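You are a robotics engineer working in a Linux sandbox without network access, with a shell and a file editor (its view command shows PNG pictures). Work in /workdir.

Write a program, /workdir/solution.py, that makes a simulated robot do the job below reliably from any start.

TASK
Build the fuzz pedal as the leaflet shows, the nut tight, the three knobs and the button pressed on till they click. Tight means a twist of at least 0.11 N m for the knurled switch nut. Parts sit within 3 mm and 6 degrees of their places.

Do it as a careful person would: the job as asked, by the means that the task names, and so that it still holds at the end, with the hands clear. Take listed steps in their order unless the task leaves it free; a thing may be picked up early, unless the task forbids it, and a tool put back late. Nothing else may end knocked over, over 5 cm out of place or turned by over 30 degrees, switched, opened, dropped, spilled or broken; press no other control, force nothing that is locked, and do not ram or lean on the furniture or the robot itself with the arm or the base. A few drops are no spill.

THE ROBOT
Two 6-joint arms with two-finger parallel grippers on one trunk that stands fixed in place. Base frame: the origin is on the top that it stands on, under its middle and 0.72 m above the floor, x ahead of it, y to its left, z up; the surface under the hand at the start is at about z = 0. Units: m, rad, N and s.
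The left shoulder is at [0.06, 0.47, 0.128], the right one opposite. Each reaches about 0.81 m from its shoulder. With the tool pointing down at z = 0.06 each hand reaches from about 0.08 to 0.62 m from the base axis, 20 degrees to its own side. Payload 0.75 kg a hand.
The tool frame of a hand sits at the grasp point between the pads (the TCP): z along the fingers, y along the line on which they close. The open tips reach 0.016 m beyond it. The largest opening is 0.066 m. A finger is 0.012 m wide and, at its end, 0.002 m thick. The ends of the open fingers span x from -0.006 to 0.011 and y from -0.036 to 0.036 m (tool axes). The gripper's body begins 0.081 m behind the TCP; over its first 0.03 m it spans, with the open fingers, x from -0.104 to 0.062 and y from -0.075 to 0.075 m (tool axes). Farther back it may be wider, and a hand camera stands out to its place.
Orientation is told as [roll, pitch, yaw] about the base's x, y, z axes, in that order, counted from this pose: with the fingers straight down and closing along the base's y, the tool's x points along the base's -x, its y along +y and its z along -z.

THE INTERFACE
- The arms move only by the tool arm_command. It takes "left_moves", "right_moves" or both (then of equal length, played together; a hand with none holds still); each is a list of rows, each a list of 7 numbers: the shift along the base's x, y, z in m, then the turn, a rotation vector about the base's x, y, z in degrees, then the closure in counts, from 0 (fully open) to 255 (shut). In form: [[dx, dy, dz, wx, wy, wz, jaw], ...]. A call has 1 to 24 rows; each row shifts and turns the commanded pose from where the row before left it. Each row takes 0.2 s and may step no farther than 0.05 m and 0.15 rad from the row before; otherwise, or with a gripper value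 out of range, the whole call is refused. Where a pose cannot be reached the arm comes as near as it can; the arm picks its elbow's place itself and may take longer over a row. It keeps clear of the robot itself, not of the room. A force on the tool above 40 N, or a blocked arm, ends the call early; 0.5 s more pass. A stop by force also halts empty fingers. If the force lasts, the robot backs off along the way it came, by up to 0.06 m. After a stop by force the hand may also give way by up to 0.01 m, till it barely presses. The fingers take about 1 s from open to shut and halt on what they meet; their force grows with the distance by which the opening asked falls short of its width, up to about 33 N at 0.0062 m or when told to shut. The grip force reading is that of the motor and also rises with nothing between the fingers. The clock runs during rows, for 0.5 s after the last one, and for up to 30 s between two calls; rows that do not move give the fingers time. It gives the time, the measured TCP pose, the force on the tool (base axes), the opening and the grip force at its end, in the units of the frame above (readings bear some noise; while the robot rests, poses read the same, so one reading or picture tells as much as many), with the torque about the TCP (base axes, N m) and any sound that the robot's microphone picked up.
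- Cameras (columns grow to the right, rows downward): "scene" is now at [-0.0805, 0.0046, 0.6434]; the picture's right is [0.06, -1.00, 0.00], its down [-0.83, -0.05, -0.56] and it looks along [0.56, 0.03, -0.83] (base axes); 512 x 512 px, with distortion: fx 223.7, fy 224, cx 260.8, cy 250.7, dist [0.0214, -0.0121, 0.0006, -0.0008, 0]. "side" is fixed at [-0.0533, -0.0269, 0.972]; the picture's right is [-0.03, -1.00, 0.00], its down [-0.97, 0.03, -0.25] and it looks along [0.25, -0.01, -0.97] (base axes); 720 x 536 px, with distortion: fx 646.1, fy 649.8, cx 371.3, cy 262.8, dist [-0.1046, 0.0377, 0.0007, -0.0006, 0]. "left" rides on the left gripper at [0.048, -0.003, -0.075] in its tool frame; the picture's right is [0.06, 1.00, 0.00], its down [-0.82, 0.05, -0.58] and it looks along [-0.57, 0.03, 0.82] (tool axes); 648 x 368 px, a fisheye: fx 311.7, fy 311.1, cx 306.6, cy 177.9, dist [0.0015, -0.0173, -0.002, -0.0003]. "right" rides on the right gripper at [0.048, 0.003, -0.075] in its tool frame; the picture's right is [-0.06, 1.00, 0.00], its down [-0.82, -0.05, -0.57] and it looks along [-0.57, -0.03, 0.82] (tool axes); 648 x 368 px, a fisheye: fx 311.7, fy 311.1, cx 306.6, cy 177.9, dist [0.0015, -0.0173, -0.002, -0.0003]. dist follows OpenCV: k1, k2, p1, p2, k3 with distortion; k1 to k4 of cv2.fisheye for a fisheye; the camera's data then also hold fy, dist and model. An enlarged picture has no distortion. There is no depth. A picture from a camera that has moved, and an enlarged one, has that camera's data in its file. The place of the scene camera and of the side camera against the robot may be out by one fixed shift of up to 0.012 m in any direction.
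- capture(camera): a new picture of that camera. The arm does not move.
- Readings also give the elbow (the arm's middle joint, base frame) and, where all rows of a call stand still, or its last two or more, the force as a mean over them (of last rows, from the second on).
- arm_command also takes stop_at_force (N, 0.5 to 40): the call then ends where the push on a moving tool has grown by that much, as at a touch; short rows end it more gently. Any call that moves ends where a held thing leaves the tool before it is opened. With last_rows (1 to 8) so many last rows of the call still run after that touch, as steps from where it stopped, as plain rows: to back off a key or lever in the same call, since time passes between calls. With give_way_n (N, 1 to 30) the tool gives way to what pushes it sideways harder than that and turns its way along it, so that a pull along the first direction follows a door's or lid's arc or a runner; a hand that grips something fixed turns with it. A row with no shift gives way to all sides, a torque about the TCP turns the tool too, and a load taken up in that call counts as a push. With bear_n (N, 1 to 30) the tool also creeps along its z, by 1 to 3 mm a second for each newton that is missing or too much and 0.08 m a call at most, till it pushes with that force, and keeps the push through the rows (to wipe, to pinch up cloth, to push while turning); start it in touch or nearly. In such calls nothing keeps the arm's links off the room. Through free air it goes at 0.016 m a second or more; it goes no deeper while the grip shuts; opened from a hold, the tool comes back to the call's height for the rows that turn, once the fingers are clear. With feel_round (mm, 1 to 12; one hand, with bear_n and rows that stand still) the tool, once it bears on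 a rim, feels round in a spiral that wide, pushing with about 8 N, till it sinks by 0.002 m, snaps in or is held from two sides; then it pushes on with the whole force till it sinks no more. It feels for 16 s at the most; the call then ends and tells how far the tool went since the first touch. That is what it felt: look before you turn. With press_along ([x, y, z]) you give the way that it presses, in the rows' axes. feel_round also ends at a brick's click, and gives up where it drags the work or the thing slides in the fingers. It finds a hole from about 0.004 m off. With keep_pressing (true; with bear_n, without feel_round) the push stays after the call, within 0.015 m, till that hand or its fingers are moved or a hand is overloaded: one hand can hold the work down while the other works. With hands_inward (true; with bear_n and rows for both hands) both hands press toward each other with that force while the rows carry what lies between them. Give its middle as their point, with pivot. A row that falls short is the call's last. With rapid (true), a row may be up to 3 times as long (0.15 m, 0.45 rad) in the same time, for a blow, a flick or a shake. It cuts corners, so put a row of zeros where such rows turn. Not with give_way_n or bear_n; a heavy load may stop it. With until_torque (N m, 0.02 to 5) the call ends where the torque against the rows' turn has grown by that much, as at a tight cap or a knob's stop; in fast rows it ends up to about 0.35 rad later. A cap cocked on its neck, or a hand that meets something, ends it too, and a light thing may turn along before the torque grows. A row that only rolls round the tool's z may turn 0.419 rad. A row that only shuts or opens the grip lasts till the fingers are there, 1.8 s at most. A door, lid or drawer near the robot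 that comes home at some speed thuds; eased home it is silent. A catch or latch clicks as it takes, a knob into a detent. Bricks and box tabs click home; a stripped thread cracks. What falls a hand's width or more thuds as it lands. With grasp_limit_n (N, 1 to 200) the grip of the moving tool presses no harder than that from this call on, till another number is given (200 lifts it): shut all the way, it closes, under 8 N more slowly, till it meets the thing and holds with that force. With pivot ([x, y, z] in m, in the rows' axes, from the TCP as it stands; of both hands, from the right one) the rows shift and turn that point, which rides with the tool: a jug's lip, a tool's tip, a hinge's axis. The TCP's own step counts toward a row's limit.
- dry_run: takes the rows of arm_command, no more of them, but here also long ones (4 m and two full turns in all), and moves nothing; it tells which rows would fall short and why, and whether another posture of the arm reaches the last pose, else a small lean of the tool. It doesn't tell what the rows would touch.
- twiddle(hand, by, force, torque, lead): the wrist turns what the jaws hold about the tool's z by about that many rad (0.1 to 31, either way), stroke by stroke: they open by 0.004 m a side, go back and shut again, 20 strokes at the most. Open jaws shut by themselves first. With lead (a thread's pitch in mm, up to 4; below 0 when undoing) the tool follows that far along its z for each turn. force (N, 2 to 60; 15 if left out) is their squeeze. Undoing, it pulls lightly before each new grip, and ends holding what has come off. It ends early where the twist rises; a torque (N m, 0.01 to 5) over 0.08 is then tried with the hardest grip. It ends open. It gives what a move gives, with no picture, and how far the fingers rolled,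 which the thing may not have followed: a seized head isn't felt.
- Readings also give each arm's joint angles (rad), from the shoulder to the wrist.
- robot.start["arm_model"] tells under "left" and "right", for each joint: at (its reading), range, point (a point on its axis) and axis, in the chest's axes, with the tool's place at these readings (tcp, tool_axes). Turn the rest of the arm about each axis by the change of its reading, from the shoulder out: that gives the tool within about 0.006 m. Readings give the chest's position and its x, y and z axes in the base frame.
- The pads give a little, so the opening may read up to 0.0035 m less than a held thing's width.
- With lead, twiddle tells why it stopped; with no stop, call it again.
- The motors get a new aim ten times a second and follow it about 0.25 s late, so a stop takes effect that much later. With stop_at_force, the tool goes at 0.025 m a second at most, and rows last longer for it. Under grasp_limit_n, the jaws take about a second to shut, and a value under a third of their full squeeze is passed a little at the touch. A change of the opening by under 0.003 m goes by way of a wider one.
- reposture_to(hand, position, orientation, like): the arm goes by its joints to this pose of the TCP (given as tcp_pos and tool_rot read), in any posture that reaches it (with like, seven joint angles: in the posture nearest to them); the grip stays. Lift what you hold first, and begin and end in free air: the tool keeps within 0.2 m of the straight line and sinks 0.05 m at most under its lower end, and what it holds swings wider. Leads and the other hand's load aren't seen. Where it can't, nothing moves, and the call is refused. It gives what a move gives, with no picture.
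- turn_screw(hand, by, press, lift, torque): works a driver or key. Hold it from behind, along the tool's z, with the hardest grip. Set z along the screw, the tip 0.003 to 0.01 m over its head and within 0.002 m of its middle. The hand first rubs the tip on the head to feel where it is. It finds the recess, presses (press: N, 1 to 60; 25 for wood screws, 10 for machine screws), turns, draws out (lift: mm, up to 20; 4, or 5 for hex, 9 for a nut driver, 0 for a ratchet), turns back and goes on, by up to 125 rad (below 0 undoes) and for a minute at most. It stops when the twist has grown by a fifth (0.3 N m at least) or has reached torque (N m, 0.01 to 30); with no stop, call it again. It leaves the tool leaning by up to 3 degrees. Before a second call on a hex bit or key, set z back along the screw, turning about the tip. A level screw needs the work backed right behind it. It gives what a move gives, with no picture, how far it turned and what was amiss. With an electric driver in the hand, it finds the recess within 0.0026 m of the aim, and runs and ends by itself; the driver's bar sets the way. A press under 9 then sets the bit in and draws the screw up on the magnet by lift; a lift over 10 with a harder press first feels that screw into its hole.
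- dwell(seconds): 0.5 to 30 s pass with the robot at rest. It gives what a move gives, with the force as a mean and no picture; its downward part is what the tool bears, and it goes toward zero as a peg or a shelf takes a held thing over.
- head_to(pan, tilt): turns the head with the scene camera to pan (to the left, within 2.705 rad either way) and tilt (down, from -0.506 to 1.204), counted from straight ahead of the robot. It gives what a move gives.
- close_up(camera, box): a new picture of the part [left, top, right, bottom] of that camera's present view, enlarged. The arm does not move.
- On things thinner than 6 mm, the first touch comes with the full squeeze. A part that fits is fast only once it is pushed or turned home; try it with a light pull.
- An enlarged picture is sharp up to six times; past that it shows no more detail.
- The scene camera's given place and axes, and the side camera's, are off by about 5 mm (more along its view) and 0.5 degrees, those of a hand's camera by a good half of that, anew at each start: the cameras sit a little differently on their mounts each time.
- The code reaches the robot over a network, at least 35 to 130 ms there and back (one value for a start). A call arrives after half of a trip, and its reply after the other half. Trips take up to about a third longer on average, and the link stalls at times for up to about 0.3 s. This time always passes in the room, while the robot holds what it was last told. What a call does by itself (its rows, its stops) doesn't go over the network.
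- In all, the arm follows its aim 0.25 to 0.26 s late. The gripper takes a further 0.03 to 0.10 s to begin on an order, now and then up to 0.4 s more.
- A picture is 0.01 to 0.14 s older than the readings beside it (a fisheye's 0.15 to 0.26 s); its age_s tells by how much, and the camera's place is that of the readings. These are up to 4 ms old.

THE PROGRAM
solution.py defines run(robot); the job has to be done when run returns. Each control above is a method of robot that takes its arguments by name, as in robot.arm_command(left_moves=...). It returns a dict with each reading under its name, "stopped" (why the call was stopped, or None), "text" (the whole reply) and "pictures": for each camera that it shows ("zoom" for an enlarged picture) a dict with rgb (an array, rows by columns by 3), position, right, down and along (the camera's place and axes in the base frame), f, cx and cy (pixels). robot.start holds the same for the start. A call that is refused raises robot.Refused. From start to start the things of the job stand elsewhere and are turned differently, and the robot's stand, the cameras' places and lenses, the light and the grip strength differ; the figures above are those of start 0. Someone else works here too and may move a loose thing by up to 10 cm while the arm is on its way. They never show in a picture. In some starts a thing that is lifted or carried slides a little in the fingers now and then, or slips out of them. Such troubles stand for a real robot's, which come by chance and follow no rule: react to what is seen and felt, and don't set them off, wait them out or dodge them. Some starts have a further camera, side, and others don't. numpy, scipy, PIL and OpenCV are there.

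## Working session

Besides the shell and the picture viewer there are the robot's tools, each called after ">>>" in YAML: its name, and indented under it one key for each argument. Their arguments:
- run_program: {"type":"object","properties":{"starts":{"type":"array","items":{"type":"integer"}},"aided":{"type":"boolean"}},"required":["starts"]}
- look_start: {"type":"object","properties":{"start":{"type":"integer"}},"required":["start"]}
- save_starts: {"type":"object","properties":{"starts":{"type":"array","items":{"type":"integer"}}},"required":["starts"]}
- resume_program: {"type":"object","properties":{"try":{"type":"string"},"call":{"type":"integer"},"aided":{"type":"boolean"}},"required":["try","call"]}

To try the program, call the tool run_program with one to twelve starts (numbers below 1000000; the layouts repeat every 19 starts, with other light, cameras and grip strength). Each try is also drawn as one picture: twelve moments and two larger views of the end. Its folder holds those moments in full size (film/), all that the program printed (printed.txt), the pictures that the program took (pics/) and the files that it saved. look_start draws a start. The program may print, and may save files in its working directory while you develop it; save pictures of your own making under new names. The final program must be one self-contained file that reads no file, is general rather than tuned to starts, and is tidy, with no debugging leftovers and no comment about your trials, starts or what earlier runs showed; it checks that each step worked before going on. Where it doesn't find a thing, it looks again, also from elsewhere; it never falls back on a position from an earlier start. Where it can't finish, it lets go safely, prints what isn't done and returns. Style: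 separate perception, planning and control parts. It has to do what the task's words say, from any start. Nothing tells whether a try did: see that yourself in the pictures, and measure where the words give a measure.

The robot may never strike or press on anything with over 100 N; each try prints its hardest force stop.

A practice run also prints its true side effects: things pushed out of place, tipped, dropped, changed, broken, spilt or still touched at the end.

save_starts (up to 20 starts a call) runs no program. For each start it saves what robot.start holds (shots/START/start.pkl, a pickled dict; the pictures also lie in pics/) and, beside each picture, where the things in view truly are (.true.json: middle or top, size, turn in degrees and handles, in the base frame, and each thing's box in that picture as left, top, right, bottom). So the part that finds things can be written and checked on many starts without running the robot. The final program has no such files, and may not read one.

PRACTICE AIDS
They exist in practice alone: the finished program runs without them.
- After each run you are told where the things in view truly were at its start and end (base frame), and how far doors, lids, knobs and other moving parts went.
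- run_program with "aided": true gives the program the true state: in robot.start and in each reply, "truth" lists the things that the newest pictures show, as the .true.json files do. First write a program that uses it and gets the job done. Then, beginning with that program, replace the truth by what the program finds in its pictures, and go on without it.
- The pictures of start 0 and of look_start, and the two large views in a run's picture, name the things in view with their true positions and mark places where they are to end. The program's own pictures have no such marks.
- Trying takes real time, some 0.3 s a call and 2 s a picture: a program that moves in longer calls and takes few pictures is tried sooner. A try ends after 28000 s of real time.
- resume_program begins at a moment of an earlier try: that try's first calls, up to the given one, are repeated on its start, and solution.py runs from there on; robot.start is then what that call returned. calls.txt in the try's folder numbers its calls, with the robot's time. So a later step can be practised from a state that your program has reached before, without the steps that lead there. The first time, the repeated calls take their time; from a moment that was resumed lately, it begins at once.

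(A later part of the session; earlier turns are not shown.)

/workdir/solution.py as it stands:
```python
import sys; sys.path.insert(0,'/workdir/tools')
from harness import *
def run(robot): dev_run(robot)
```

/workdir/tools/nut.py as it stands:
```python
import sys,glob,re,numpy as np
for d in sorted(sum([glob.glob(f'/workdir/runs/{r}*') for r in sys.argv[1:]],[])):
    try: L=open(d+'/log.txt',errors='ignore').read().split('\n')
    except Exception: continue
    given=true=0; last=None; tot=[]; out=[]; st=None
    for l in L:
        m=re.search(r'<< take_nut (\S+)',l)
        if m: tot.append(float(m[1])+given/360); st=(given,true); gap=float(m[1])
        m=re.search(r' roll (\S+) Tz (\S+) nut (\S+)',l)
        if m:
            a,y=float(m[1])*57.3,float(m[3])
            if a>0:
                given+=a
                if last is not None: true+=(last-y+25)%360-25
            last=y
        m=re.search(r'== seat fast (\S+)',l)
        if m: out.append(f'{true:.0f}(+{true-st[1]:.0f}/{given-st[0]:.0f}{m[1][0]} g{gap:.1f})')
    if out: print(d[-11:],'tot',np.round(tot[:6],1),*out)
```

>>> run_program:
  starts: [31,25,38,39,40,41]
  aided: true

```text
start 31: the program ran to its end; ended at 1066 s after 716 calls; force stops 0; side effects: none; picture: runs/040_start31/film.png
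truly, at the start (base frame, m): pedal base middle [0.098, 0.104, 0.029], turned 115.0 degrees; block battery middle [0.31, -0.021, 0.009], turned -54.0 degrees; circuit board middle [0.167, -0.008, 0.017], turned 180.0 degrees; pedal shell middle [0.318, 0.334, 0.021], turned -66.0 degrees; nylon washer middle [0.16, -0.07, 0.017], turned -90.0 degrees; knurled switch nut middle [0.162, -0.27, 0.004], turned -133.0 degrees; footswitch button middle [0.307, -0.266, 0.006], turned -71.0 degrees; blue pedal knob middle [0.233, 0.034, 0.008], turned -97.0 degrees; red pedal knob middle [0.301, 0.121, 0.008], turned -46.0 degrees; cream pedal knob middle [0.198, 0.048, 0.008], turned 166.0 degrees; boom microphone middle [0.38, -0.12, 0.287], turned 90.0 degrees; pedal leaflet middle [0.504, 0.03, 0.133], turned -90.0 degrees; case board middle [0.215, 0.29, 0.008], turned -90.0 degrees; knob board middle [0.19, -0.125, 0.008], turned -90.0 degrees; pickup leaflet middle [0.504, 0.455, 0.133], turned -90.0 degrees
truly, at the end (base frame, m): pedal base middle [0.176, 0.12, 0.029], turned 124.0 degrees; block battery middle [0.184, 0.125, 0.014], turned 125.0 degrees; circuit board middle [0.151, 0.103, 0.028], turned 125.0 degrees; pedal shell middle [0.176, 0.121, 0.019], turned 124.0 degrees; nylon washer middle [0.208, 0.142, 0.035], turned 49.0 degrees; knurled switch nut middle [0.208, 0.142, 0.04], turned 40.0 degrees; footswitch button middle [0.208, 0.142, 0.056], turned 53.0 degrees; blue pedal knob middle [0.162, 0.111, 0.043], turned 125.0 degrees; red pedal knob middle [0.152, 0.084, 0.043], turned 125.0 degrees; cream pedal knob middle [0.134, 0.111, 0.043], turned 125.0 degrees; pickup leaflet middle [0.504, 0.455, 0.133], turned -90.0 degrees; case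 board middle [0.215, 0.29, 0.008], turned -90.0 degrees; boom microphone middle [0.38, -0.12, 0.287], turned 90.0 degrees; knob board middle [0.19, -0.125, 0.008], turned -90.0 degrees
[70] the base is not where it was seen
[716] the pedal is built
calls 716 t 1066 real 1886

start 25: the program ran to its end; ended at 894 s after 658 calls; force stops 0; side effects: none; picture: runs/040_start25/film.png
truly, at the start (base frame, m): pedal base middle [0.326, 0.065, 0.029], turned 138.0 degrees; block battery middle [0.131, 0.06, 0.009], turned 62.0 degrees; circuit board middle [0.304, 0.207, 0.025], turned -75.0 degrees; pedal shell middle [0.291, 0.361, 0.022], turned -26.0 degrees; nylon washer middle [0.26, -0.07, 0.017], turned -90.0 degrees; knurled switch nut middle [0.466, 0.084, 0.004], turned 133.0 degrees; footswitch button middle [0.433, -0.031, 0.006], turned -133.0 degrees; blue pedal knob middle [0.369, -0.029, 0.008], turned -40.0 degrees; red pedal knob middle [0.215, -0.264, 0.008], turned -27.0 degrees; cream pedal knob middle [0.397, -0.098, 0.008], turned 55.0 degrees; boom microphone middle [0.48, -0.12, 0.287], turned 90.0 degrees; knob board middle [0.29, -0.125, 0.008], turned -90.0 degrees; case board middle [0.353, 0.292, 0.008], turned -87.0 degrees; pedal leaflet middle [0.604, 0.03, 0.133], turned -90.0 degrees
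truly, at the end (base frame, m): pedal base middle [0.217, 0.007, 0.029], turned 87.0 degrees; block battery middle [0.228, 0.006, 0.014], turned 87.0 degrees; circuit board middle [0.187, 0.01, 0.028], turned 86.0 degrees; pedal shell middle [0.217, 0.008, 0.019], turned 85.0 degrees; nylon washer middle [0.256, 0.004, 0.035], turned 91.0 degrees; knurled switch nut middle [0.256, 0.005, 0.04], turned -1.0 degrees; footswitch button middle [0.256, 0.005, 0.056], turned -108.0 degrees; blue pedal knob middle [0.201, 0.009, 0.043], turned 87.0 degrees; red pedal knob middle [0.176, -0.006, 0.043], turned 84.0 degrees; cream pedal knob middle [0.179, 0.026, 0.043], turned 87.0 degrees; case board middle [0.353, 0.292, 0.008], turned -87.0 degrees; pickup leaflet middle [0.604, 0.455, 0.133], turned -90.0 degrees; knob board middle [0.29, -0.125, 0.008], turned -90.0 degrees; boom microphone middle [0.48, -0.12, 0.287], turned 90.0 degrees
[109] the circuit board is not where it was seen
[658] the pedal is built
calls 658 t 894 real 1629

start 38: the program ran to its end; ended at 1059 s after 742 calls; force stops 0; side effects: none; picture: runs/040_start38/film.png
truly, at the start (base frame, m): pedal base middle [0.178, -0.026, 0.029], turned 69.0 degrees; block battery middle [0.26, 0.122, 0.014], turned -4.0 degrees; circuit board middle [0.121, 0.114, 0.022], turned 174.0 degrees; pedal shell middle [0.087, 0.259, 0.02], turned -113.0 degrees; nylon washer middle [0.16, -0.12, 0.017], turned -90.0 degrees; knurled switch nut middle [0.361, -0.065, 0.004], turned 97.0 degrees; footswitch button middle [0.076, 0.042, 0.006], turned 155.0 degrees; blue pedal knob middle [0.132, -0.16, 0.016], turned 103.0 degrees; red pedal knob middle [0.101, -0.262, 0.008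], turned -121.0 degrees; cream pedal knob middle [0.358, 0.025, 0.008], turned -82.0 degrees; boom microphone middle [0.38, -0.17, 0.287], turned 90.0 degrees; pedal leaflet middle [0.504, -0.02, 0.133], turned -90.0 degrees; case board middle [0.205, 0.23, 0.008], turned -90.0 degrees; knob board middle [0.19, -0.175, 0.008], turned -90.0 degrees; pickup leaflet middle [0.504, 0.405, 0.133], turned -90.0 degrees
truly, at the end (base frame, m): pedal base middle [0.26, 0.012, 0.029], turned 49.0 degrees; block battery middle [0.268, 0.007, 0.014], turned 49.0 degrees; circuit board middle [0.238, 0.032, 0.028], turned 48.0 degrees; pedal shell middle [0.26, 0.013, 0.019], turned 47.0 degrees; nylon washer middle [0.29, -0.014, 0.035], turned 81.0 degrees; knurled switch nut middle [0.29, -0.014, 0.04], turned 51.0 degrees; footswitch button middle [0.29, -0.014, 0.056], turned -127.0 degrees; blue pedal knob middle [0.249, 0.023, 0.043], turned 47.0 degrees; red pedal knob middle [0.22, 0.027, 0.043], turned 48.0 degrees; cream pedal knob middle [0.242, 0.051, 0.043], turned 47.0 degrees; pickup leaflet middle [0.504, 0.405, 0.133], turned -90.0 degrees; case board middle [0.205, 0.23, 0.008], turned -90.0 degrees; boom microphone middle [0.38, -0.17, 0.287], turned 90.0 degrees; knob board middle [0.19, -0.175, 0.008], turned -90.0 degrees
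[68] the base is not where it was seen
[205] the circuit board does not sit right; taking it up again
[742] the pedal is built
calls 742 t 1059 real 1836

start 39: the program ran to its end; ended at 942 s after 669 calls; force stops 0; side effects: none; picture: runs/040_start39/film.png
truly, at the start (base frame, m): pedal base middle [0.199, 0.118, 0.029], turned 95.0 degrees; block battery middle [0.315, 0.347, 0.017], turned 115.0 degrees; circuit board middle [0.316, 0.164, 0.023], turned 64.0 degrees; pedal shell middle [0.42, 0.205, 0.018], turned 162.0 degrees; nylon washer middle [0.26, -0.07, 0.017], turned -90.0 degrees; knurled switch nut middle [0.256, -0.178, 0.012], turned -106.0 degrees; footswitch button middle [0.161, 0.029, 0.006], turned -105.0 degrees; blue pedal knob middle [0.301, -0.133, 0.016], turned 93.0 degrees; red pedal knob middle [0.42, 0.026, 0.008], turned -52.0 degrees; cream pedal knob middle [0.366, -0.217, 0.008], turned -128.0 degrees; boom microphone middle [0.48, -0.12, 0.287], turned 90.0 degrees; knob board middle [0.29, -0.125, 0.008], turned -90.0 degrees; case board middle [0.302, 0.277, 0.008], turned -96.0 degrees; pedal leaflet middle [0.604, 0.03, 0.133], turned -90.0 degrees
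truly, at the end (base frame, m): pedal base middle [0.264, 0.009, 0.029], turned 83.0 degrees; block battery middle [0.274, 0.007, 0.014], turned 83.0 degrees; circuit board middle [0.235, 0.013, 0.028], turned 83.0 degrees; pedal shell middle [0.265, 0.009, 0.019], turned 84.0 degrees; nylon washer middle [0.303, 0.004, 0.035], turned -43.0 degrees; knurled switch nut middle [0.303, 0.004, 0.04], turned -145.0 degrees; footswitch button middle [0.303, 0.004, 0.056], turned -126.0 degrees; blue pedal knob middle [0.249, 0.011, 0.043], turned 84.0 degrees; red pedal knob middle [0.223, -0.002, 0.043], turned 83.0 degrees; cream pedal knob middle [0.227, 0.03, 0.043], turned 83.0 degrees; case board middle [0.302, 0.277, 0.008], turned -96.0 degrees; pickup leaflet middle [0.604, 0.455, 0.133], turned -90.0 degrees; knob board middle [0.29, -0.125, 0.008], turned -90.0 degrees; boom microphone middle [0.48, -0.12, 0.287], turned 90.0 degrees
[669] the pedal is built
calls 669 t 942 real 1681

start 40: the program ran to its end; ended at 923 s after 685 calls; force stops 0; side effects: none; picture: runs/040_start40/film.png
truly, at the start (base frame, m): pedal base middle [0.136, -0.02, 0.029], turned -128.0 degrees; block battery middle [0.248, 0.39, 0.009], turned -175.0 degrees; circuit board middle [0.315, 0.193, 0.021], turned 90.0 degrees; pedal shell middle [0.178, 0.084, 0.014], turned 86.0 degrees; nylon washer middle [0.16, -0.12, 0.017], turned -90.0 degrees; knurled switch nut middle [0.322, 0.084, 0.004], turned -161.0 degrees; footswitch button middle [0.264, -0.07, 0.006], turned -157.0 degrees; blue pedal knob middle [0.253, -0.235, 0.016], turned 148.0 degrees; red pedal knob middle [0.233, 0.012, 0.008], turned 76.0 degrees; cream pedal knob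 middle [0.145, -0.29, 0.008], turned 95.0 degrees; boom microphone middle [0.38, -0.17, 0.287], turned 90.0 degrees; knob board middle [0.19, -0.175, 0.008], turned -90.0 degrees; pedal leaflet middle [0.504, -0.02, 0.133], turned -90.0 degrees; case board middle [0.205, 0.23, 0.008], turned -90.0 degrees; pickup leaflet middle [0.504, 0.405, 0.133], turned -90.0 degrees
truly, at the end (base frame, m): pedal base middle [0.181, -0.013, 0.029], turned -11.0 degrees; block battery middle [0.18, -0.022, 0.014], turned -10.0 degrees; circuit board middle [0.187, 0.016, 0.028], turned -12.0 degrees; pedal shell middle [0.182, -0.014, 0.019], turned -12.0 degrees; nylon washer middle [0.174, -0.051, 0.035], turned 1.0 degrees; knurled switch nut middle [0.174, -0.051, 0.04], turned 68.0 degrees; footswitch button middle [0.174, -0.051, 0.056], turned -93.0 degrees; blue pedal knob middle [0.185, 0.003, 0.043], turned -13.0 degrees; red pedal knob middle [0.174, 0.029, 0.043], turned -12.0 degrees; cream pedal knob middle [0.205, 0.023, 0.043], turned -12.0 degrees; pickup leaflet middle [0.504, 0.405, 0.133], turned -90.0 degrees; boom microphone middle [0.38, -0.17, 0.287], turned 90.0 degrees; case board middle [0.205, 0.23, 0.008], turned -90.0 degrees; knob board middle [0.19, -0.175, 0.008], turned -90.0 degrees
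[104] the battery does not sit right; taking it up again
[685] the pedal is built
calls 685 t 923 real 1683

start 41: the program ran to its end; ended at 935 s after 705 calls; force stops 0; side effects: none; picture: runs/040_start41/film.png
truly, at the start (base frame, m): pedal base middle [0.137, -0.039, 0.029], turned -35.0 degrees; block battery middle [0.3, 0.326, 0.009], turned -52.0 degrees; circuit board middle [0.226, 0.093, 0.025], turned -131.0 degrees; pedal shell middle [0.38, 0.187, 0.022], turned 92.0 degrees; nylon washer middle [0.26, -0.17, 0.017], turned -90.0 degrees; knurled switch nut middle [0.302, 0.014, 0.004], turned 112.0 degrees; footswitch button middle [0.279, -0.1, 0.006], turned -159.0 degrees; blue pedal knob middle [0.358, -0.13, 0.008], turned 150.0 degrees; red pedal knob middle [0.441, -0.08, 0.008], turned 166.0 degrees; cream pedal knob middle [0.396, -0.102, 0.008], turned -12.0 degrees; boom microphone middle [0.48, -0.22, 0.287], turned 90.0 degrees; case board middle [0.305, 0.18, 0.008], turned -90.0 degrees; knob board middle [0.29, -0.225, 0.008], turned -90.0 degrees; pedal leaflet middle [0.604, -0.07, 0.133], turned -90.0 degrees; pickup leaflet middle [0.604, 0.355, 0.133], turned -90.0 degrees
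truly, at the end (base frame, m): pedal base middle [0.212, -0.008, 0.029], turned 57.0 degrees; block battery middle [0.221, -0.014, 0.014], turned 57.0 degrees; circuit board middle [0.188, 0.009, 0.028], turned 56.0 degrees; pedal shell middle [0.212, -0.007, 0.019], turned 56.0 degrees; nylon washer middle [0.245, -0.028, 0.035], turned -23.0 degrees; knurled switch nut middle [0.245, -0.029, 0.04], turned 10.0 degrees; footswitch button middle [0.245, -0.029, 0.056], turned 168.0 degrees; blue pedal knob middle [0.199, 0.001, 0.043], turned 56.0 degrees; red pedal knob middle [0.17, 0.002, 0.043], turned 56.0 degrees; cream pedal knob middle [0.188, 0.028, 0.043], turned 56.0 degrees; knob board middle [0.29, -0.225, 0.008], turned -90.0 degrees; boom microphone middle [0.48, -0.22, 0.287], turned 90.0 degrees; case board middle [0.305, 0.18, 0.008], turned -90.0 degrees; pickup leaflet middle [0.604, 0.355, 0.133], turned -90.0 degrees
[40] the base is not where it was seen
[705] the pedal is built
calls 705 t 935 real 1675
```

```bash
cd /workdir; python3 tools/nut.py 040; grep -ah "== seat [a-eg-z]" runs/040*/log.txt | sed -E 's/ +/ /g; s/\[ /[/g; s/ \]/]/g' | awk '{print}' | grep -vE "washer|nut" | sed -E 's/== seat //; s/clicked //; s/ tilt/ t/' | cut -c1-120 | head -50; grep -ah "heard" runs/040*/log.txt | sed 's/.*heard/heard/' | sort | uniq -c; ls runs/040_start31/pics | head -20
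```

```text
040_start25 tot [5.8 5.7 5.6 5.6 5.9 5.8] 2084(+251/241F g0.6) 2155(+71/69T g0.8) 2228(+73/120F g-0.2) 2249(+21/69T g0.7) 2254(+5/34T g0.7) 2259(+5/52T g0.6)
040_start31 tot [5.4 5.6 5.7 5.6 5.9 5.7] 1897(+56/52T g0.5) 2067(+170/189F g0.3) 2156(+89/103F g1.3) 2189(+33/34T g-0.1) 2213(+24/34T g-0.5) 2214(+1/34T g-0.6)
040_start38 tot [5.6 5.8 5.8 5.8 5.9 5.8] 2093(+254/241F g0.7) 2165(+72/86T g-0.1) 2229(+64/86T g-0.4) 2232(+3/34T g-0.5) 2233(+1/34T g-0.4)
040_start39 tot [5.6 5.9 5.7 5.6 5.8 6. ] 1888(+37/52T g1.0) 2142(+254/241F g0.4) 2163(+21/52T g0.1) 2188(+25/52T g-0.3) 2210(+22/52T g-0.5) 2211(+1/34T g-0.2)
040_start40 tot [5.8 5.6 5.8 5.5 5.9 5.7] 2070(+228/241F g0.7) 2147(+77/69T g-0.0) 2211(+64/86T g-0.4) 2220(+9/34T g-0.4) 2279(+59/69T g-0.3)
040_start41 tot [6.2 6.2 6.  6.3 6.2 6.1] 2164(+50/69T g-0.0) 2238(+74/103F g-0.1) 2262(+24/34T g-0.4) 2265(+3/52T g-0.3) 2267(+2/34T g-0.3) 2273(+6/69T g-0.2)
[103] battery False [-0.9 -0.8 -0.4 0. -0. 0.2] true [-1.2 -1. 1.5 0. 0. 0.] t 0 True
[156] board False [-0.7 -0.3 -0.1 -0.2 -0.2 0.1] true [0. -1. 1. 0. 0. 0.] t 0 True
[202] shell False [-0.4 -0.2 -0.4 -0.2 -0. 0.1] true [0. 1. 0.5 0. 0. 0.] t 0 True
[555] red True [-0.6 -0.2 0.7 0.8 -0.5 0.3] true [0.9 0.3 1. 0. 0. -2.] t 0 True
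[589] cream True [0.3 0.1 1.3 0.3 -1. 0.3] true [1.9 -0. 1. 0. 0. -1.] t 0 True
[621] blue True [0.3 0.1 0.1 0.4 -0.3 0.2] true [1.2 0.1 1. 0. 0. 0.] t 0 True
[654] button True [0.6 0.1 -1.8 0.1 0.9 -60.2] true [0. -0.1 0. 0. 0. 165.] t 0 True
[147] battery False [-1. 0.9 -0.6 0. -0. 0.1] true [-0.2 0.6 1.5 0. 0. 0.] t 0 True
[179] board False [-0.5 -0.4 -0.1 -0.1 0. 0.1] true [-0.1 1.1 1. 0. 0. 0.] t 0 True
[223] shell False [-1.6 1.2 -0.2 0.1 -0.1 3.7] true [-0.8 0.6 0.5 0. 0. 2.] t 0 True
[587] red True [0. 0. 0.2 0.4 -0.2 0.8] true [-0.4 0. 1. 0. 0. 0.] t 0 True
[622] cream True [0.2 -0.1 0.6 0.3 0.3 0.1] true [-0.8 0.4 1. 0. 0. 0.] t 0 True
[654] blue True [0.4 -0.4 0.7 0.5 -0. -0.1] true [-0.2 -0.2 1. 0. 0. 0.] t 0 True
[713] button True [0.5 -0.1 -1.1 -0.2 0.4 0.2] true [0.3 0.2 0. 0. 0. -71.] t 0 True
[142] battery False [1.4 0.4 -0.5 0.1 -0. -0.] true [0.7 1.1 1.5 0. 0. 0.] t 0 True
[205] board False [-0. -3.9 1.2 -0.5 1.5 0.6] true [-1.4 -0.5 1. 0. 0. 0.] t 0 False
[239] board False [-0.4 -0.5 -0.2 -0.1 0.1 0.1] true [-1.4 -0.5 1. 0. 0. 0.] t 0 True
[284] shell False [-1.4 0.3 -0.4 0.1 0.3 0.4] true [0.9 0.5 0.5 0. 0. 0.] t 0 True
[633] red True [0.1 0.1 0.7 0.5 0.5 0.8] true [1.8 0.9 1. 0. 0. -1.] t 0 True
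[669] cream True [-0.5 0. 0.8 0.6 -0.5 -0.4] true [1. -0.1 1. 0. 0. -3.] t 0 True
[700] blue True [0.1 0.4 0.7 0.5 0.2 0.3] true [-0.1 0.4 1. 0. 0. -2.] t 0 True
[738] button True [-0.3 0.1 -2.4 -0.1 2.6 30.3] true [0.1 -0.7 0. 0. 0. -176.] t 0 True
[98] battery False [-0.8 -0.1 -0.5 0.1 0. -0.] true [-0.7 1. 1.5 0. 0. 0.] t 0 True
[135] board False [-0.4 -0.3 0. -0.1 -0.1 0.] true [-0. 0. 1. 0. 0. -1.] t 0 True
[181] shell False [0.5 -0.8 -0.6 0. -0.1 0.2] true [0. 0. 0.5 0. 0. 1.] t 0 True
[527] red True [0.1 0. 0.4 0.4 0. 0.4] true [0.8 -0.4 1. 0. 0. 0.] t 0 True
[594] cream True [0.2 -0.2 0.8 0.4 -1. -0.5] true [0.3 -0.7 1. 0. 0. 0.] t 0 True
[628] blue True [0.8 -0.1 -0.3 0.1 -0.1 0.2] true [0.2 -0.9 1. 0. 0. 1.] t 0 True
[665] button True [0.1 -0.1 -1.9 -0.6 0.1 -104.9] true [-0.2 -0.3 0. 0. 0. 151.] t 0 True
[104] battery False [1.3 -2.9 1. -9. 0.1 -0.9] true [1. -1. 3.5 0. 0. -1.] t 9 False
[139] battery False [0.4 0.9 -0.4 -0.2 0. 0.2] true [1. 1. 1.5 0. 0. 1.] t 0 True
[172] board False [-0. 0.5 0. 0. 0.1 0.1] true [0. 0. 1. 0. 0. 0.] t 0 True
[220] shell False [0.2 -0.8 -0.2 -0.2 -0. -0.1] true [0. -1. 0.5 0. 0. 0.] t 0 True
[572] red True [-0. -0.2 0.2 0.1 -0.1 0.1] true [0.8 -0. 1. 0. 0. -2.] t 0 True
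[608] cream True [-0. -0.4 0.3 -0. -0. -0.] true [0.9 -1.1 1. 0. 0. -1.] t 0 True
[644] blue True [-0.1 0.3 1.2 0.4 0.4 0.2] true [-0.1 0.3 1. 0. 0. -2.] t 0 True
[681] button True [-0. 0.2 -2. 0.2 -0.2 75.2] true [0.4 0.4 0. 0. 0. -82.] t 0 True
[114] battery False [-1. -1.1 -0.5 -0. 0. 0.3] true [-1.4 -1.3 1.5 0. 0. 1.] t 0 True
[166] board False [-0.6 -0.4 0.2 -0. 0.1 0.1] true [-0.4 -1.3 1. 0. 0. 0.] t 0 True
[208] shell False [0.7 0. -0.6 -0.1 -0. -0.4] true [0.9 0.5 0.5 0. 0. 0.] t 0 True
[574] red True [0.5 0.3 0.6 -0.4 -0.5 -0.2] true [0.8 0.4 1. 0. 0. -1.] t 0 True
[627] cream True [-0.2 -0.1 0.7 -0.1 -1.2 0.1] true [1.3 0.3 1. 0. 0. -2.] t 0 True
[662] blue True [0. 0.2 0.5 -0.2 -0.5 -0.1] true [0.2 0.6 1. 0. 0. -2.] t 0 True
[701] button True [0.6 -0.2 -1.6 0.5 0.4 -90.2] true [0.4 -0.1 0. 0. 0. 111.] t 0 True
     24 heard: snap
000_left.json
000_left.png
000_right.json
000_right.png
000_scene.json
000_scene.png
000_side.json
000_side.png
002_scene.json
002_scene.png
003_zoom.json
003_zoom.png
015_scene.json
015_scene.png
016_zoom.json
016_zoom.png
017_zoom.json
017_zoom.png
018_zoom.json
018_zoom.png
```

```bash
cd /workdir && ls && wc -l src/* && cat build.sh && cat tools/sol.sh && ls runs | tail -20
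```

```text
__pycache__
build.sh
lib.py
pics
runs
shots
solution.py
src
start0
tools
v
    25 src/00_head.py
    94 src/10_geometry.py
   130 src/20_shape.py
   218 src/25_parts.py
   236 src/30_fit.py
   115 src/35_belief.py
   264 src/40_survey.py
   204 src/45_eyes.py
    90 src/50_kinematics.py
   148 src/55_room.py
   124 src/60_grasps.py
   256 src/70_arm.py
   637 src/80_steps.py
  2541 total
#!/bin/bash
cd /workdir; cat src/*.py > lib.py; python3 -c "import lib" && if [ "$1" = s ]; then cp lib.py solution.py; fi
#!/bin/bash
# sol.sh [run call]
cd /workdir; ./build.sh || exit 1
r=""; [ -n "$1" ] && r=", resume=('$(basename $(ls -d runs/$1* | head -1))', $2)"
printf "import sys; sys.path.insert(0,'/workdir/tools')\nfrom harness import *\ndef run(robot): dev_run(robot$r)\n" > solution.py
037_start31
037_start32
037_start33
037_start34
037_start36
038_start31
039_start10
039_start12
039_start13
039_start14
039_start17
039_start27
039_start31
039_start8
040_start25
040_start31
040_start38
040_start39
040_start40
040_start41
```

```bash
cd /workdir && cat src/00_head.py src/10_geometry.py src/20_shape.py src/25_parts.py
```

```text
"""Assemble the fuzz pedal: battery, circuit board, shell, washer, nut, three knobs, button.

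The file has four parts: geometry helpers, perception (part models, edge fitting, the search of
the table, the estimate of where everything truly is), planning (kinematics, clearance, choice
of grasps) and control (arm servo, picking, fitting, the job itself).
Poses are 4x4 matrices; lengths are in metres unless a name or docstring says millimetres.
"""
import contextlib
import copy
import functools
import itertools
from dataclasses import dataclass, field

import cv2
import numpy as np
from scipy.linalg import block_diag
from scipy.spatial import ConvexHull
from scipy.spatial.transform import Rotation

MM = 1e-3
DEG = np.pi / 180
EX, EY, EZ = np.eye(3)
HANDS = ("left", "right")


# ======================================================================================
# Geometry
# ======================================================================================

def rot(vector):
    return cv2.Rodrigues(np.asarray(vector, float))[0]


def rotvec(matrix):
    return cv2.Rodrigues(np.array(matrix, float))[0][:, 0]


def pose(position=(0, 0, 0), rotation=np.eye(3)):
    out = np.eye(4)
    out[:3, :3], out[:3, 3] = rotation, position
    return out


def inverse(frame):
    return pose(-frame[:3, :3].T @ frame[:3, 3], frame[:3, :3].T)


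def apply(frame, points):
    return np.asarray(points, float) @ frame[:3, :3].T + frame[:3, 3]


def nudged(frame, step):
    """The frame shifted by step[:3] and turned by step[3:], both in its own axes."""
    return frame @ pose(step[:3], rot(step[3:]))


def offset(frame, other):
    """The step that `nudged` needs to bring `frame` to `other`."""
    between = inverse(frame) @ other
    return np.r_[between[:3, 3], rotvec(between[:3, :3])]


def shifted(frame, shift):
    """The frame moved along the outer axes."""
    return pose(frame[:3, 3] + shift, frame[:3, :3])


def spun(frame, turns):
    """The frame turned about its own z by each of these angles (degrees)."""
    return [frame @ pose(rotation=rot(turn * DEG * EZ)) for turn in turns]


def blend(first, second, share):
    turn = rotvec(second[:3, :3] @ first[:3, :3].T)
    return pose(first[:3, 3] + share * (second[:3, 3] - first[:3, 3]), rot(share * turn) @ first[:3, :3])


def skew(v):
    return np.array([[0, -v[2], v[1]], [v[2], 0, -v[0]], [-v[1], v[0], 0]])


def unit(vector):
    vector = np.asarray(vector, float)
    return vector / np.maximum(np.linalg.norm(vector, axis=-1, keepdims=True), 1e-12)


def wrap(angle):
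    return (angle + np.pi) % (2 * np.pi) - np.pi


def yaw_of(frame):
    return np.arctan2(frame[1, 0] - frame[0, 1], frame[0, 0] + frame[1, 1])


def tilt_of(frame):
    return np.arccos(np.clip(frame[2, 2], -1, 1))


def levelled(frame):
    """The frame laid flat on the table."""
    return pose((*frame[:2, 3], 0), rot(yaw_of(frame) * EZ))


def spread(shift, turn):
    """Covariance of a step with these standard deviations (a number or three for each)."""
    return np.diag(np.r_[np.broadcast_to(shift, 3), np.broadcast_to(turn, 3)] ** 2)


def sliding(amount):
    """Covariance of a slide over a level surface by about this many millimetres and degrees."""
    return spread(np.array([amount, amount, 0]) * MM, np.array([0, 0, amount]) * DEG)


def carried_over(between):
    """Matrix that turns a small step of a frame into the step of `frame @ between`."""
    back = between[:3, :3].T
    return np.block([[back, -back @ skew(between[:3, 3])], [np.zeros((3, 3)), back]])


# ======================================================================================
# Perception: models of the parts
# ======================================================================================

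class Shape:
    """Edges and solids of a part, given in millimetres in the part's own frame.

    An edge between two faces counts fully where it is an outline, and by its `crease` factor
    where both faces are in sight, since faces of one colour may differ little.
    """

    def __init__(self, spacing):
        self.spacing = spacing
        self.samples = np.zeros((0, 14))    # point, tangent, two face normals, weight, crease factor
        self.hulls, self.cones, self.outlined = [], [], []
        self.pieces = []                    # for each solid, points that span it

    def _add(self, points, tangents, faces, weight, crease):
        if weight > 0:
            vectors = [np.broadcast_to(v, points.shape) for v in (points * MM, tangents, *faces)]
            self.samples = np.vstack([self.samples, np.c_[np.hstack(vectors), np.tile((weight, crease), (len(points), 1))]])

    def _shares(self, length):
        count = max(2, int(round(length / self.spacing)))
        return (np.arange(count) + 0.5) / count

    def line(self, start, end, faces=(EZ, -EZ), weight=1.0, crease=1.0):
        start, way = np.array(start, float), np.subtract(end, start)
        self._add(start + self._shares(np.linalg.norm(way))[:, None] * way, unit(way), faces, weight, crease)

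    def rectangle(self, x, y, z, weight=1.0, crease=1.0, face=None):
        """A printed rectangle or, with `face`, the rim of a box's top or bottom."""
        corners = [(x[0], y[0], z), (x[1], y[0], z), (x[1], y[1], z), (x[0], y[1], z)]
        for k, side in enumerate((-EX, -EY, EX, EY)):
            self.line(corners[k], corners[k - 1], (EZ, EZ) if face is None else (face, side), weight, crease)

    def ring(self, x, y, z, radius, weight=1.0, crease=1.0, faces=(EZ, EZ), slope=0.0):
        """A printed ring or a hole or, with one face only, the rim of a round solid."""
        angles = 2 * np.pi * self._shares(max(2 * np.pi * radius, 12 * self.spacing))
        out = np.c_[np.cos(angles), np.sin(angles), 0 * angles]
        self._add((x, y, z) + radius * out, np.cross(EZ, out), (*faces, out - slope * EZ)[:2], weight, crease)

    def bore(self, radius):
        """A hole in the middle of the underside."""
        self.ring(0, 0, 0, radius, faces=(-EZ, -EZ))

    def hull(self, corners):
        """A convex solid that hides things but adds no edges."""
        corners = np.array(corners, float) * MM
        self.hulls.append(np.unique(ConvexHull(corners).equations.round(7), axis=0))
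        self.pieces.append(corners)

    def box(self, x, y, z, top=1.0, side=1.0, foot=1.0, crease=0.4):
        self.hull(list(itertools.product(x, y, z)))
        self.rectangle(x, y, z[1], top, crease, EZ)
        self.rectangle(x, y, z[0], foot, crease, -EZ)
        for i, j in itertools.product((0, 1), repeat=2):
            self.line((x[i], y[j], z[0]), (x[i], y[j], z[1]), ((2 * i - 1) * EX, (2 * j - 1) * EY), side, crease)

    def cone(self, x, y, z, radius, top=1.0, side=1.0, foot=1.0, crease=0.4):
        """An upright cylinder or, with two radii, the stump of a cone."""
        radius = np.broadcast_to(radius, 2)
        solid = np.array([x, y, z[0], z[1], radius[0], radius[1]]) * MM
        slope = (radius[1] - radius[0]) / (z[1] - z[0])
        self.cones.append(solid)
        self.pieces.append(np.array([(x + r * np.cos(angle), y + r * np.sin(angle), h)
                                     for r, h in zip(radius, z) for angle in np.arange(12) * np.pi / 6]) * MM)
        self.ring(x, y, z[0], radius[0], foot, crease, [-EZ], slope)
        self.ring(x, y, z[1], radius[1], top, crease, [EZ], slope)
        if side > 0:
            self.outlined.append((solid, self._shares(z[1] - z[0]), side))

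    def edges(self, eye):
        """Points, tangents and weights of all edges, with the round solids' outlines for this eye."""
        sight = eye - self.samples[:, :3]
        facing = sum((sight * self.samples[:, k:k + 3]).sum(1) > 0 for k in (6, 9))
        weights = [self.samples[:, 12] * np.where(facing == 2, self.samples[:, 13], facing)]
        points, tangents = [self.samples[:, :3]], [self.samples[:, 3:6]]
        for (x, y, z0, z1, r0, r1), shares, weight in self.outlined:
            slope, away = (r1 - r0) / (z1 - z0), np.hypot(eye[0] - x, eye[1] - y)
            cosine = (r0 + slope * (eye[2] - z0)) / max(away, 1e-9)
            if abs(cosine) < 0.95:
                for sign in (-1, 1):
                    angle = np.arctan2(eye[1] - y, eye[0] - x) + sign * np.arccos(cosine)
                    out = np.array([np.cos(angle), np.sin(angle), 0])
                    way = (r1 - r0) * out + (z1 - z0) * EZ
                    points.append(np.array([x, y, z0]) + r0 * out + shares[:, None] * way)
                    tangents.append(np.tile(unit(way), (len(shares), 1)))
                    weights.append(np.full(len(shares), weight))
        return np.vstack(points), np.vstack(tangents), np.concatenate(weights)

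    def hides(self, points, eye, margin):
        """Which points the solids, grown by the margin, hide from the eye."""
        rays = eye - points
        rays = np.where(np.abs(rays) < 1e-9, 1e-9, rays)
        hidden = np.zeros(len(points), bool)
        for planes in self.hulls:
            rate = rays @ planes[:, :3].T
            crossing = (margin - planes[:, 3] - points @ planes[:, :3].T) / np.where(rate == 0, 1e-12, rate)
            hidden |= np.where(rate < 0, crossing, 0).max(1) < np.where(rate >= 0, crossing, 1).min(1).clip(max=1)
        flat = (rays[:, :2] ** 2).sum(1)
        for x, y, z0, z1, r0, r1 in self.cones:
            near, far = (z0 - margin - points[:, 2]) / rays[:, 2], (z1 + margin - points[:, 2]) / rays[:, 2]
            enter, leave = np.maximum(np.minimum(near, far), 0), np.minimum(np.maximum(near, far), 1)
            start = points[:, :2] - (x, y)
            closest = np.clip(-(start * rays[:, :2]).sum(1) / flat, enter, leave)
            for at in (closest, enter, leave):
                radius = r0 + (r1 - r0) * (points[:, 2] + at * rays[:, 2] - z0) / (z1 - z0) + margin
                hidden |= (enter < leave) & (np.linalg.norm(start + at[:, None] * rays[:, :2], axis=1) < radius)
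        return hidden

    def distance(self, points):
        """How far each point lies outside the solids; near a corner the figure is a little low."""
        gaps = [(points @ planes[:, :3].T + planes[:, 3]).max(1) for planes in self.hulls]
        for x, y, z0, z1, r0, r1 in self.cones:
            aside = np.hypot(points[:, 0] - x, points[:, 1] - y) - max(r0, r1)
            gaps.append(np.maximum(aside, np.maximum(z0 - points[:, 2], points[:, 2] - z1)))
        return np.min(gaps, 0)

    def bounds(self):
        points = np.vstack(self.pieces)
        return points.min(0), points.max(0)

    def corners(self):
        return np.array(list(itertools.product(*zip(*self.bounds()))))

    def middle(self):
        return np.mean(self.bounds(), 0)


# Part frames have their origin in the middle of the underside, with z up. The base's switch is at
# its -y end; the battery's terminals face its +x; a knob's pointer lies along its +y.
SWITCH = (0, -39)
SHAFTS = {"red": (-16, 40), "cream": (16, 40), "blue": (0, 16)}


def base_shape():
    shape = Shape(2.0)
    shape.box((-28.6, 28.6), (-55.6, 55.6), (0, 3.9), side=0, foot=0.4)
    for y in (-25, 5):
        shape.box((-19.9, 19.9), (y - 0.72, y + 0.72), (3.9, 7.7), crease=0)
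    for sign in (-1, 1):
        shape.box((sign * 25.7 - 0.72, sign * 25.7 + 0.72), (-17.9, -2.1), (3.9, 7.7), crease=0)
        shape.cone(sign * 19, 14, (3.9, 9.9), 3.9)
        shape.cone(sign * 19, 14, (9.9, 16), 2, top=0, foot=0)
        shape.cone(sign * 19, 14, (16, 20), (2, 0.7), top=0, foot=0)
    shape.box((-19.9, 19.9), (44.3, 49.2), (3.9, 9.9), top=0.6, side=0.6, foot=0.6)
    shape.box((-8.8, 8.8), (SWITCH[1] - 8.8, SWITCH[1] + 8.8), (3.9, 30), crease=0.2)
    return switch_shape(shape)


def switch_shape(shape):
    """Adds the switch's threaded bush and its plunger."""
    shape.cone(*SWITCH, (30, 43.5), 5.8, top=0.5, foot=0)
    shape.cone(*SWITCH, (43.5, 55.2), 4, foot=0, crease=0)
    shape.cone(*SWITCH, (55.2, 58), (4, 1.5), top=0, side=0.5, foot=0)
    return shape


def battery_shape():
    shape = Shape(1.3)
    shape.box((-22.8, 22.8), (-12.62, 12.62), (0.35, 16.6), crease=0.1)
    shape.rectangle((9.4, 21.3), (-11.2, 11.2), 17.3)
    return shape


def board_shape():
    shape = Shape(1.3)
    shape.box((-24.4, 24.4), (-21.9, 21.9), (0.1, 1.5), side=0, crease=0.1)
    for sign in (-1, 1):
        shape.ring(sign * 19, -16, 1.5, 2.58)
    for x, y in SHAFTS.values():
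        shape.cone(x, y - 30, (1.5, 20.05), 7.8, crease=0.2)
        shape.cone(x, y - 30, (20.05, 31.7), 3, top=0.7, foot=0.5, crease=0)
        shape.cone(x, y - 30, (31.7, 33.8), (3, 1.05), top=0.5, side=0.5, foot=0, crease=0)
    return shape


def shell_shape():
    shape = Shape(2.0)
    shape.box((-29, 29), (-56, 56), (0, 29), crease=0.6)
    shape.ring(*SWITCH, 29, 6.53)
    for x, y in SHAFTS.values():
        shape.ring(x, y, 29, 3.97)
    return shape


def ring_shape(outer, inner, height):
    shape = Shape(0.8)
    shape.cone(0, 0, (0, height), outer, crease=0.7)
    shape.ring(0, 0, height, inner)
    shape.bore(inner)
    return shape


def button_shape():
    shape = Shape(0.8)
    shape.cone(0, 0, (0, 10.8), 12)
    shape.ring(0, 0, 8, 12, weight=0.2, faces=[-EZ])
    shape.bore(4.3)
    return shape


def knob_shape(pointer=True):
    shape = Shape(0.8)
    shape.cone(0, 0, (0, 14.4), 8.45, crease=0.2)
    shape.cone(0, 0, (14.4, 16), (8.45, 7), foot=0, crease=0.2)
    shape.ring(0, 0, 10.1, 8.45, weight=0.2, faces=[-EZ])
    shape.bore(3.3)
    if pointer:
        shape.rectangle((-0.82, 0.82), (0, 7), 16.2, weight=2)
    return shape


FULL_OPENING = 66.0                     # mm
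PADS = np.array([2.4, 0, 11]) * MM      # the middle of the pads in the tool frame


@functools.lru_cache(maxsize=64)
def finger_shape(opening):
    """Both fingers in the tool frame, at an opening in millimetres, as the hand's camera sees them."""
    shape = Shape(1.0)
    for sign in (-1, 1):
        inner, outer = sign * opening / 2, sign * (opening / 2 + 1.46)
        shape.line((7.45, inner, 16), (-2.65, inner, 16), weight=3)
        shape.line((7.45, inner, 16), (7.45, outer, 16), weight=3)
        shape.line((-2.65, inner, 16), (-13.15, inner + sign * 2.91, -14))
        shape.line((7.45, outer, 16), (14.4, outer + sign * 10.44, -14))
        shape.hull([(2.4 + x * half, y, z) for x in (-1, 1) for half, y, z in (
            (4.8, inner + sign * 0.3, 15.7), (4.8, outer - sign * 0.3, 15.7),
            (25, inner + sign * 6.2, -44), (17, outer + sign * 20, -44))])
    return shape


def tray_shape(length, width):
    shape = Shape(4.0)
    shape.box((-length / 2, length / 2), (-width / 2, width / 2), (0, 8), side=0, foot=0.5)
    return shape


def solid(x, y, z):
    shape = Shape(10.0)
    shape.hull(list(itertools.product(x, y, z)))
    return shape


def pillar(*steps):
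    """Upright cylinders on one axis, each given as (radius, foot, top)."""
    shape = Shape(3.0)
    for radius, foot, top in steps:
        shape.cone(0, 0, (foot, top), radius)
    return shape


def microphone_shape():
    shape = pillar((23, 225, 280), (21, 280, 340), (26, 340, 356), (5, 356, 400))
    for height in (238, 252, 266):
        shape.ring(0, 0, height, 23, faces=[-EZ])
    return shape


def leaflet_shape():
    """The row of leaflets; the origin lies on their front foot line, and they lean back along x."""
    shape = Shape(10.0)
    shape.hull([(x, y, z) for y in (-900, 900) for x, z in ((0, 0), (200, 0), (200, 270), (95, 270))])
    return shape


@dataclass
class Grip:
    centre: tuple               # where the middle of the pads goes (mm)
    width: float                # of the part between the pads (mm)
    turns: tuple = tuple(range(0, 360, 15))     # of the closing line from the part's y (degrees)
    cost: float = 0.0           # how much less good it is than the best grip


@dataclass
class Part:
    label: str
    shape: Shape
    grips: list
    seat: tuple = (0, 0, 0)     # its place on the base (mm)
    stops: list = ()            # just above each thing that guides it: height over its seat and aim's tolerance (mm)
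    round: bool = False         # whether every turn about its axis looks and fits the same


def knob_part(colour):
    return Part(colour + " knob", knob_shape(), [Grip((0, 0, 9.5), 17)], (*SHAFTS[colour], 34), [(14, 1)])


PARTS = {
    "base": Part("base", base_shape(), [Grip((*SWITCH, 21), 17.6, (0, 180)), Grip((*SWITCH, 21), 17.6, (90, 270), 4)]),
    "battery": Part("battery", battery_shape(), [Grip((1, 0, 12), 48, (90, 270)), Grip((0, 0, 11), 26, (0, 180), 1)],
                    (-1, -10, 4), [(8, 1)]),
    "board": Part("circuit board", board_shape(), [Grip((0, 10, 13), 47.6, (90, 270)), Grip((0, -15, 15), 16, (90, 270), 3)],
                  (0, 30, 10), [(14, 0.8)]),
    "shell": Part("shell", shell_shape(), [Grip((0, -28, 19), 58, (90, 270)), Grip((0, 0, 19), 58, (90, 270), 2),
                                           Grip((0, 28, 19), 58, (90, 270), 4)],
                  (0, 0, 4), [(31, 1.2), (18.5, 0.8)]),
    "washer": Part("washer", ring_shape(10.45, 6.5, 2.5), [Grip((0, 0, 2), 21), Grip((0, 0, 4.2), 21, cost=2)],
                   (*SWITCH, 33), [(29, 1.2), (13, 0.45)], True),
    "nut": Part("nut", ring_shape(10.5, 6.4, 8), [Grip((0, 0, 6.5), 21)], (*SWITCH, 35.5),
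                [(26.5, 1.2), (10.5, 0.45)], True),
    "red": knob_part("red"),
    "cream": knob_part("cream"),
    "blue": knob_part("blue"),
    "button": Part("button", button_shape(), [Grip((0, 0, 7), 24)], (*SWITCH, 50), [(12, 1)], True),
}
RINGS = ("washer", "nut")       # they are let go at their last stop and slide down the bush
CLICKING = (*SHAFTS, "button")
PLAIN_KNOB = knob_shape(pointer=False)


def plain_shape(name):
    """A part's shape without what would tell how a knob is turned."""
    return PLAIN_KNOB if name in SHAFTS else PARTS[name].shape


def seat_of(name):
    return pose(np.array(PARTS[name].seat) * MM)


def swung(tool, frame):
    """The poses that a held part takes when it swings round the line between the pads."""
    pads = tool @ pose(PADS)
    return [pads @ pose(rotation=rot(swing * DEG * EY)) @ inverse(pads) @ frame for swing in range(-80, 81, 8)]


def turned_about_switch(frame):
    """The poses that the shell takes when the pedal turns along with the nut, and the one end for end."""
    switch = pose((*np.multiply(SWITCH, MM), 0))
    return [turned @ inverse(switch) for turned in spun(frame @ switch, range(-120, 25, 6))] + spun(frame, [180])


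def cocked(base):
    """The poses of a ring that hangs askew on the end of the switch's bush."""
    top = base @ pose(np.array([*SWITCH, 43.5]) * MM)
    return [turned @ pose((0, 0.005, 0), rot(tilt * DEG * EX)) @ pose((0, -0.0065, 0))
            for turned in spun(top, range(0, 360, 30)) for tilt in (0, 18, 35)]


def resting(name, roll):
    """A part's pose on a level floor, with its middle over the origin, rolled over by so many degrees."""
    shape = PARTS[name].shape
    frame = pose(rotation=rot(roll * DEG * (EY if name == "shell" else EX)))
    return shifted(frame, -np.r_[apply(frame, shape.middle())[:2], apply(frame, shape.corners())[:, 2].min()])
```

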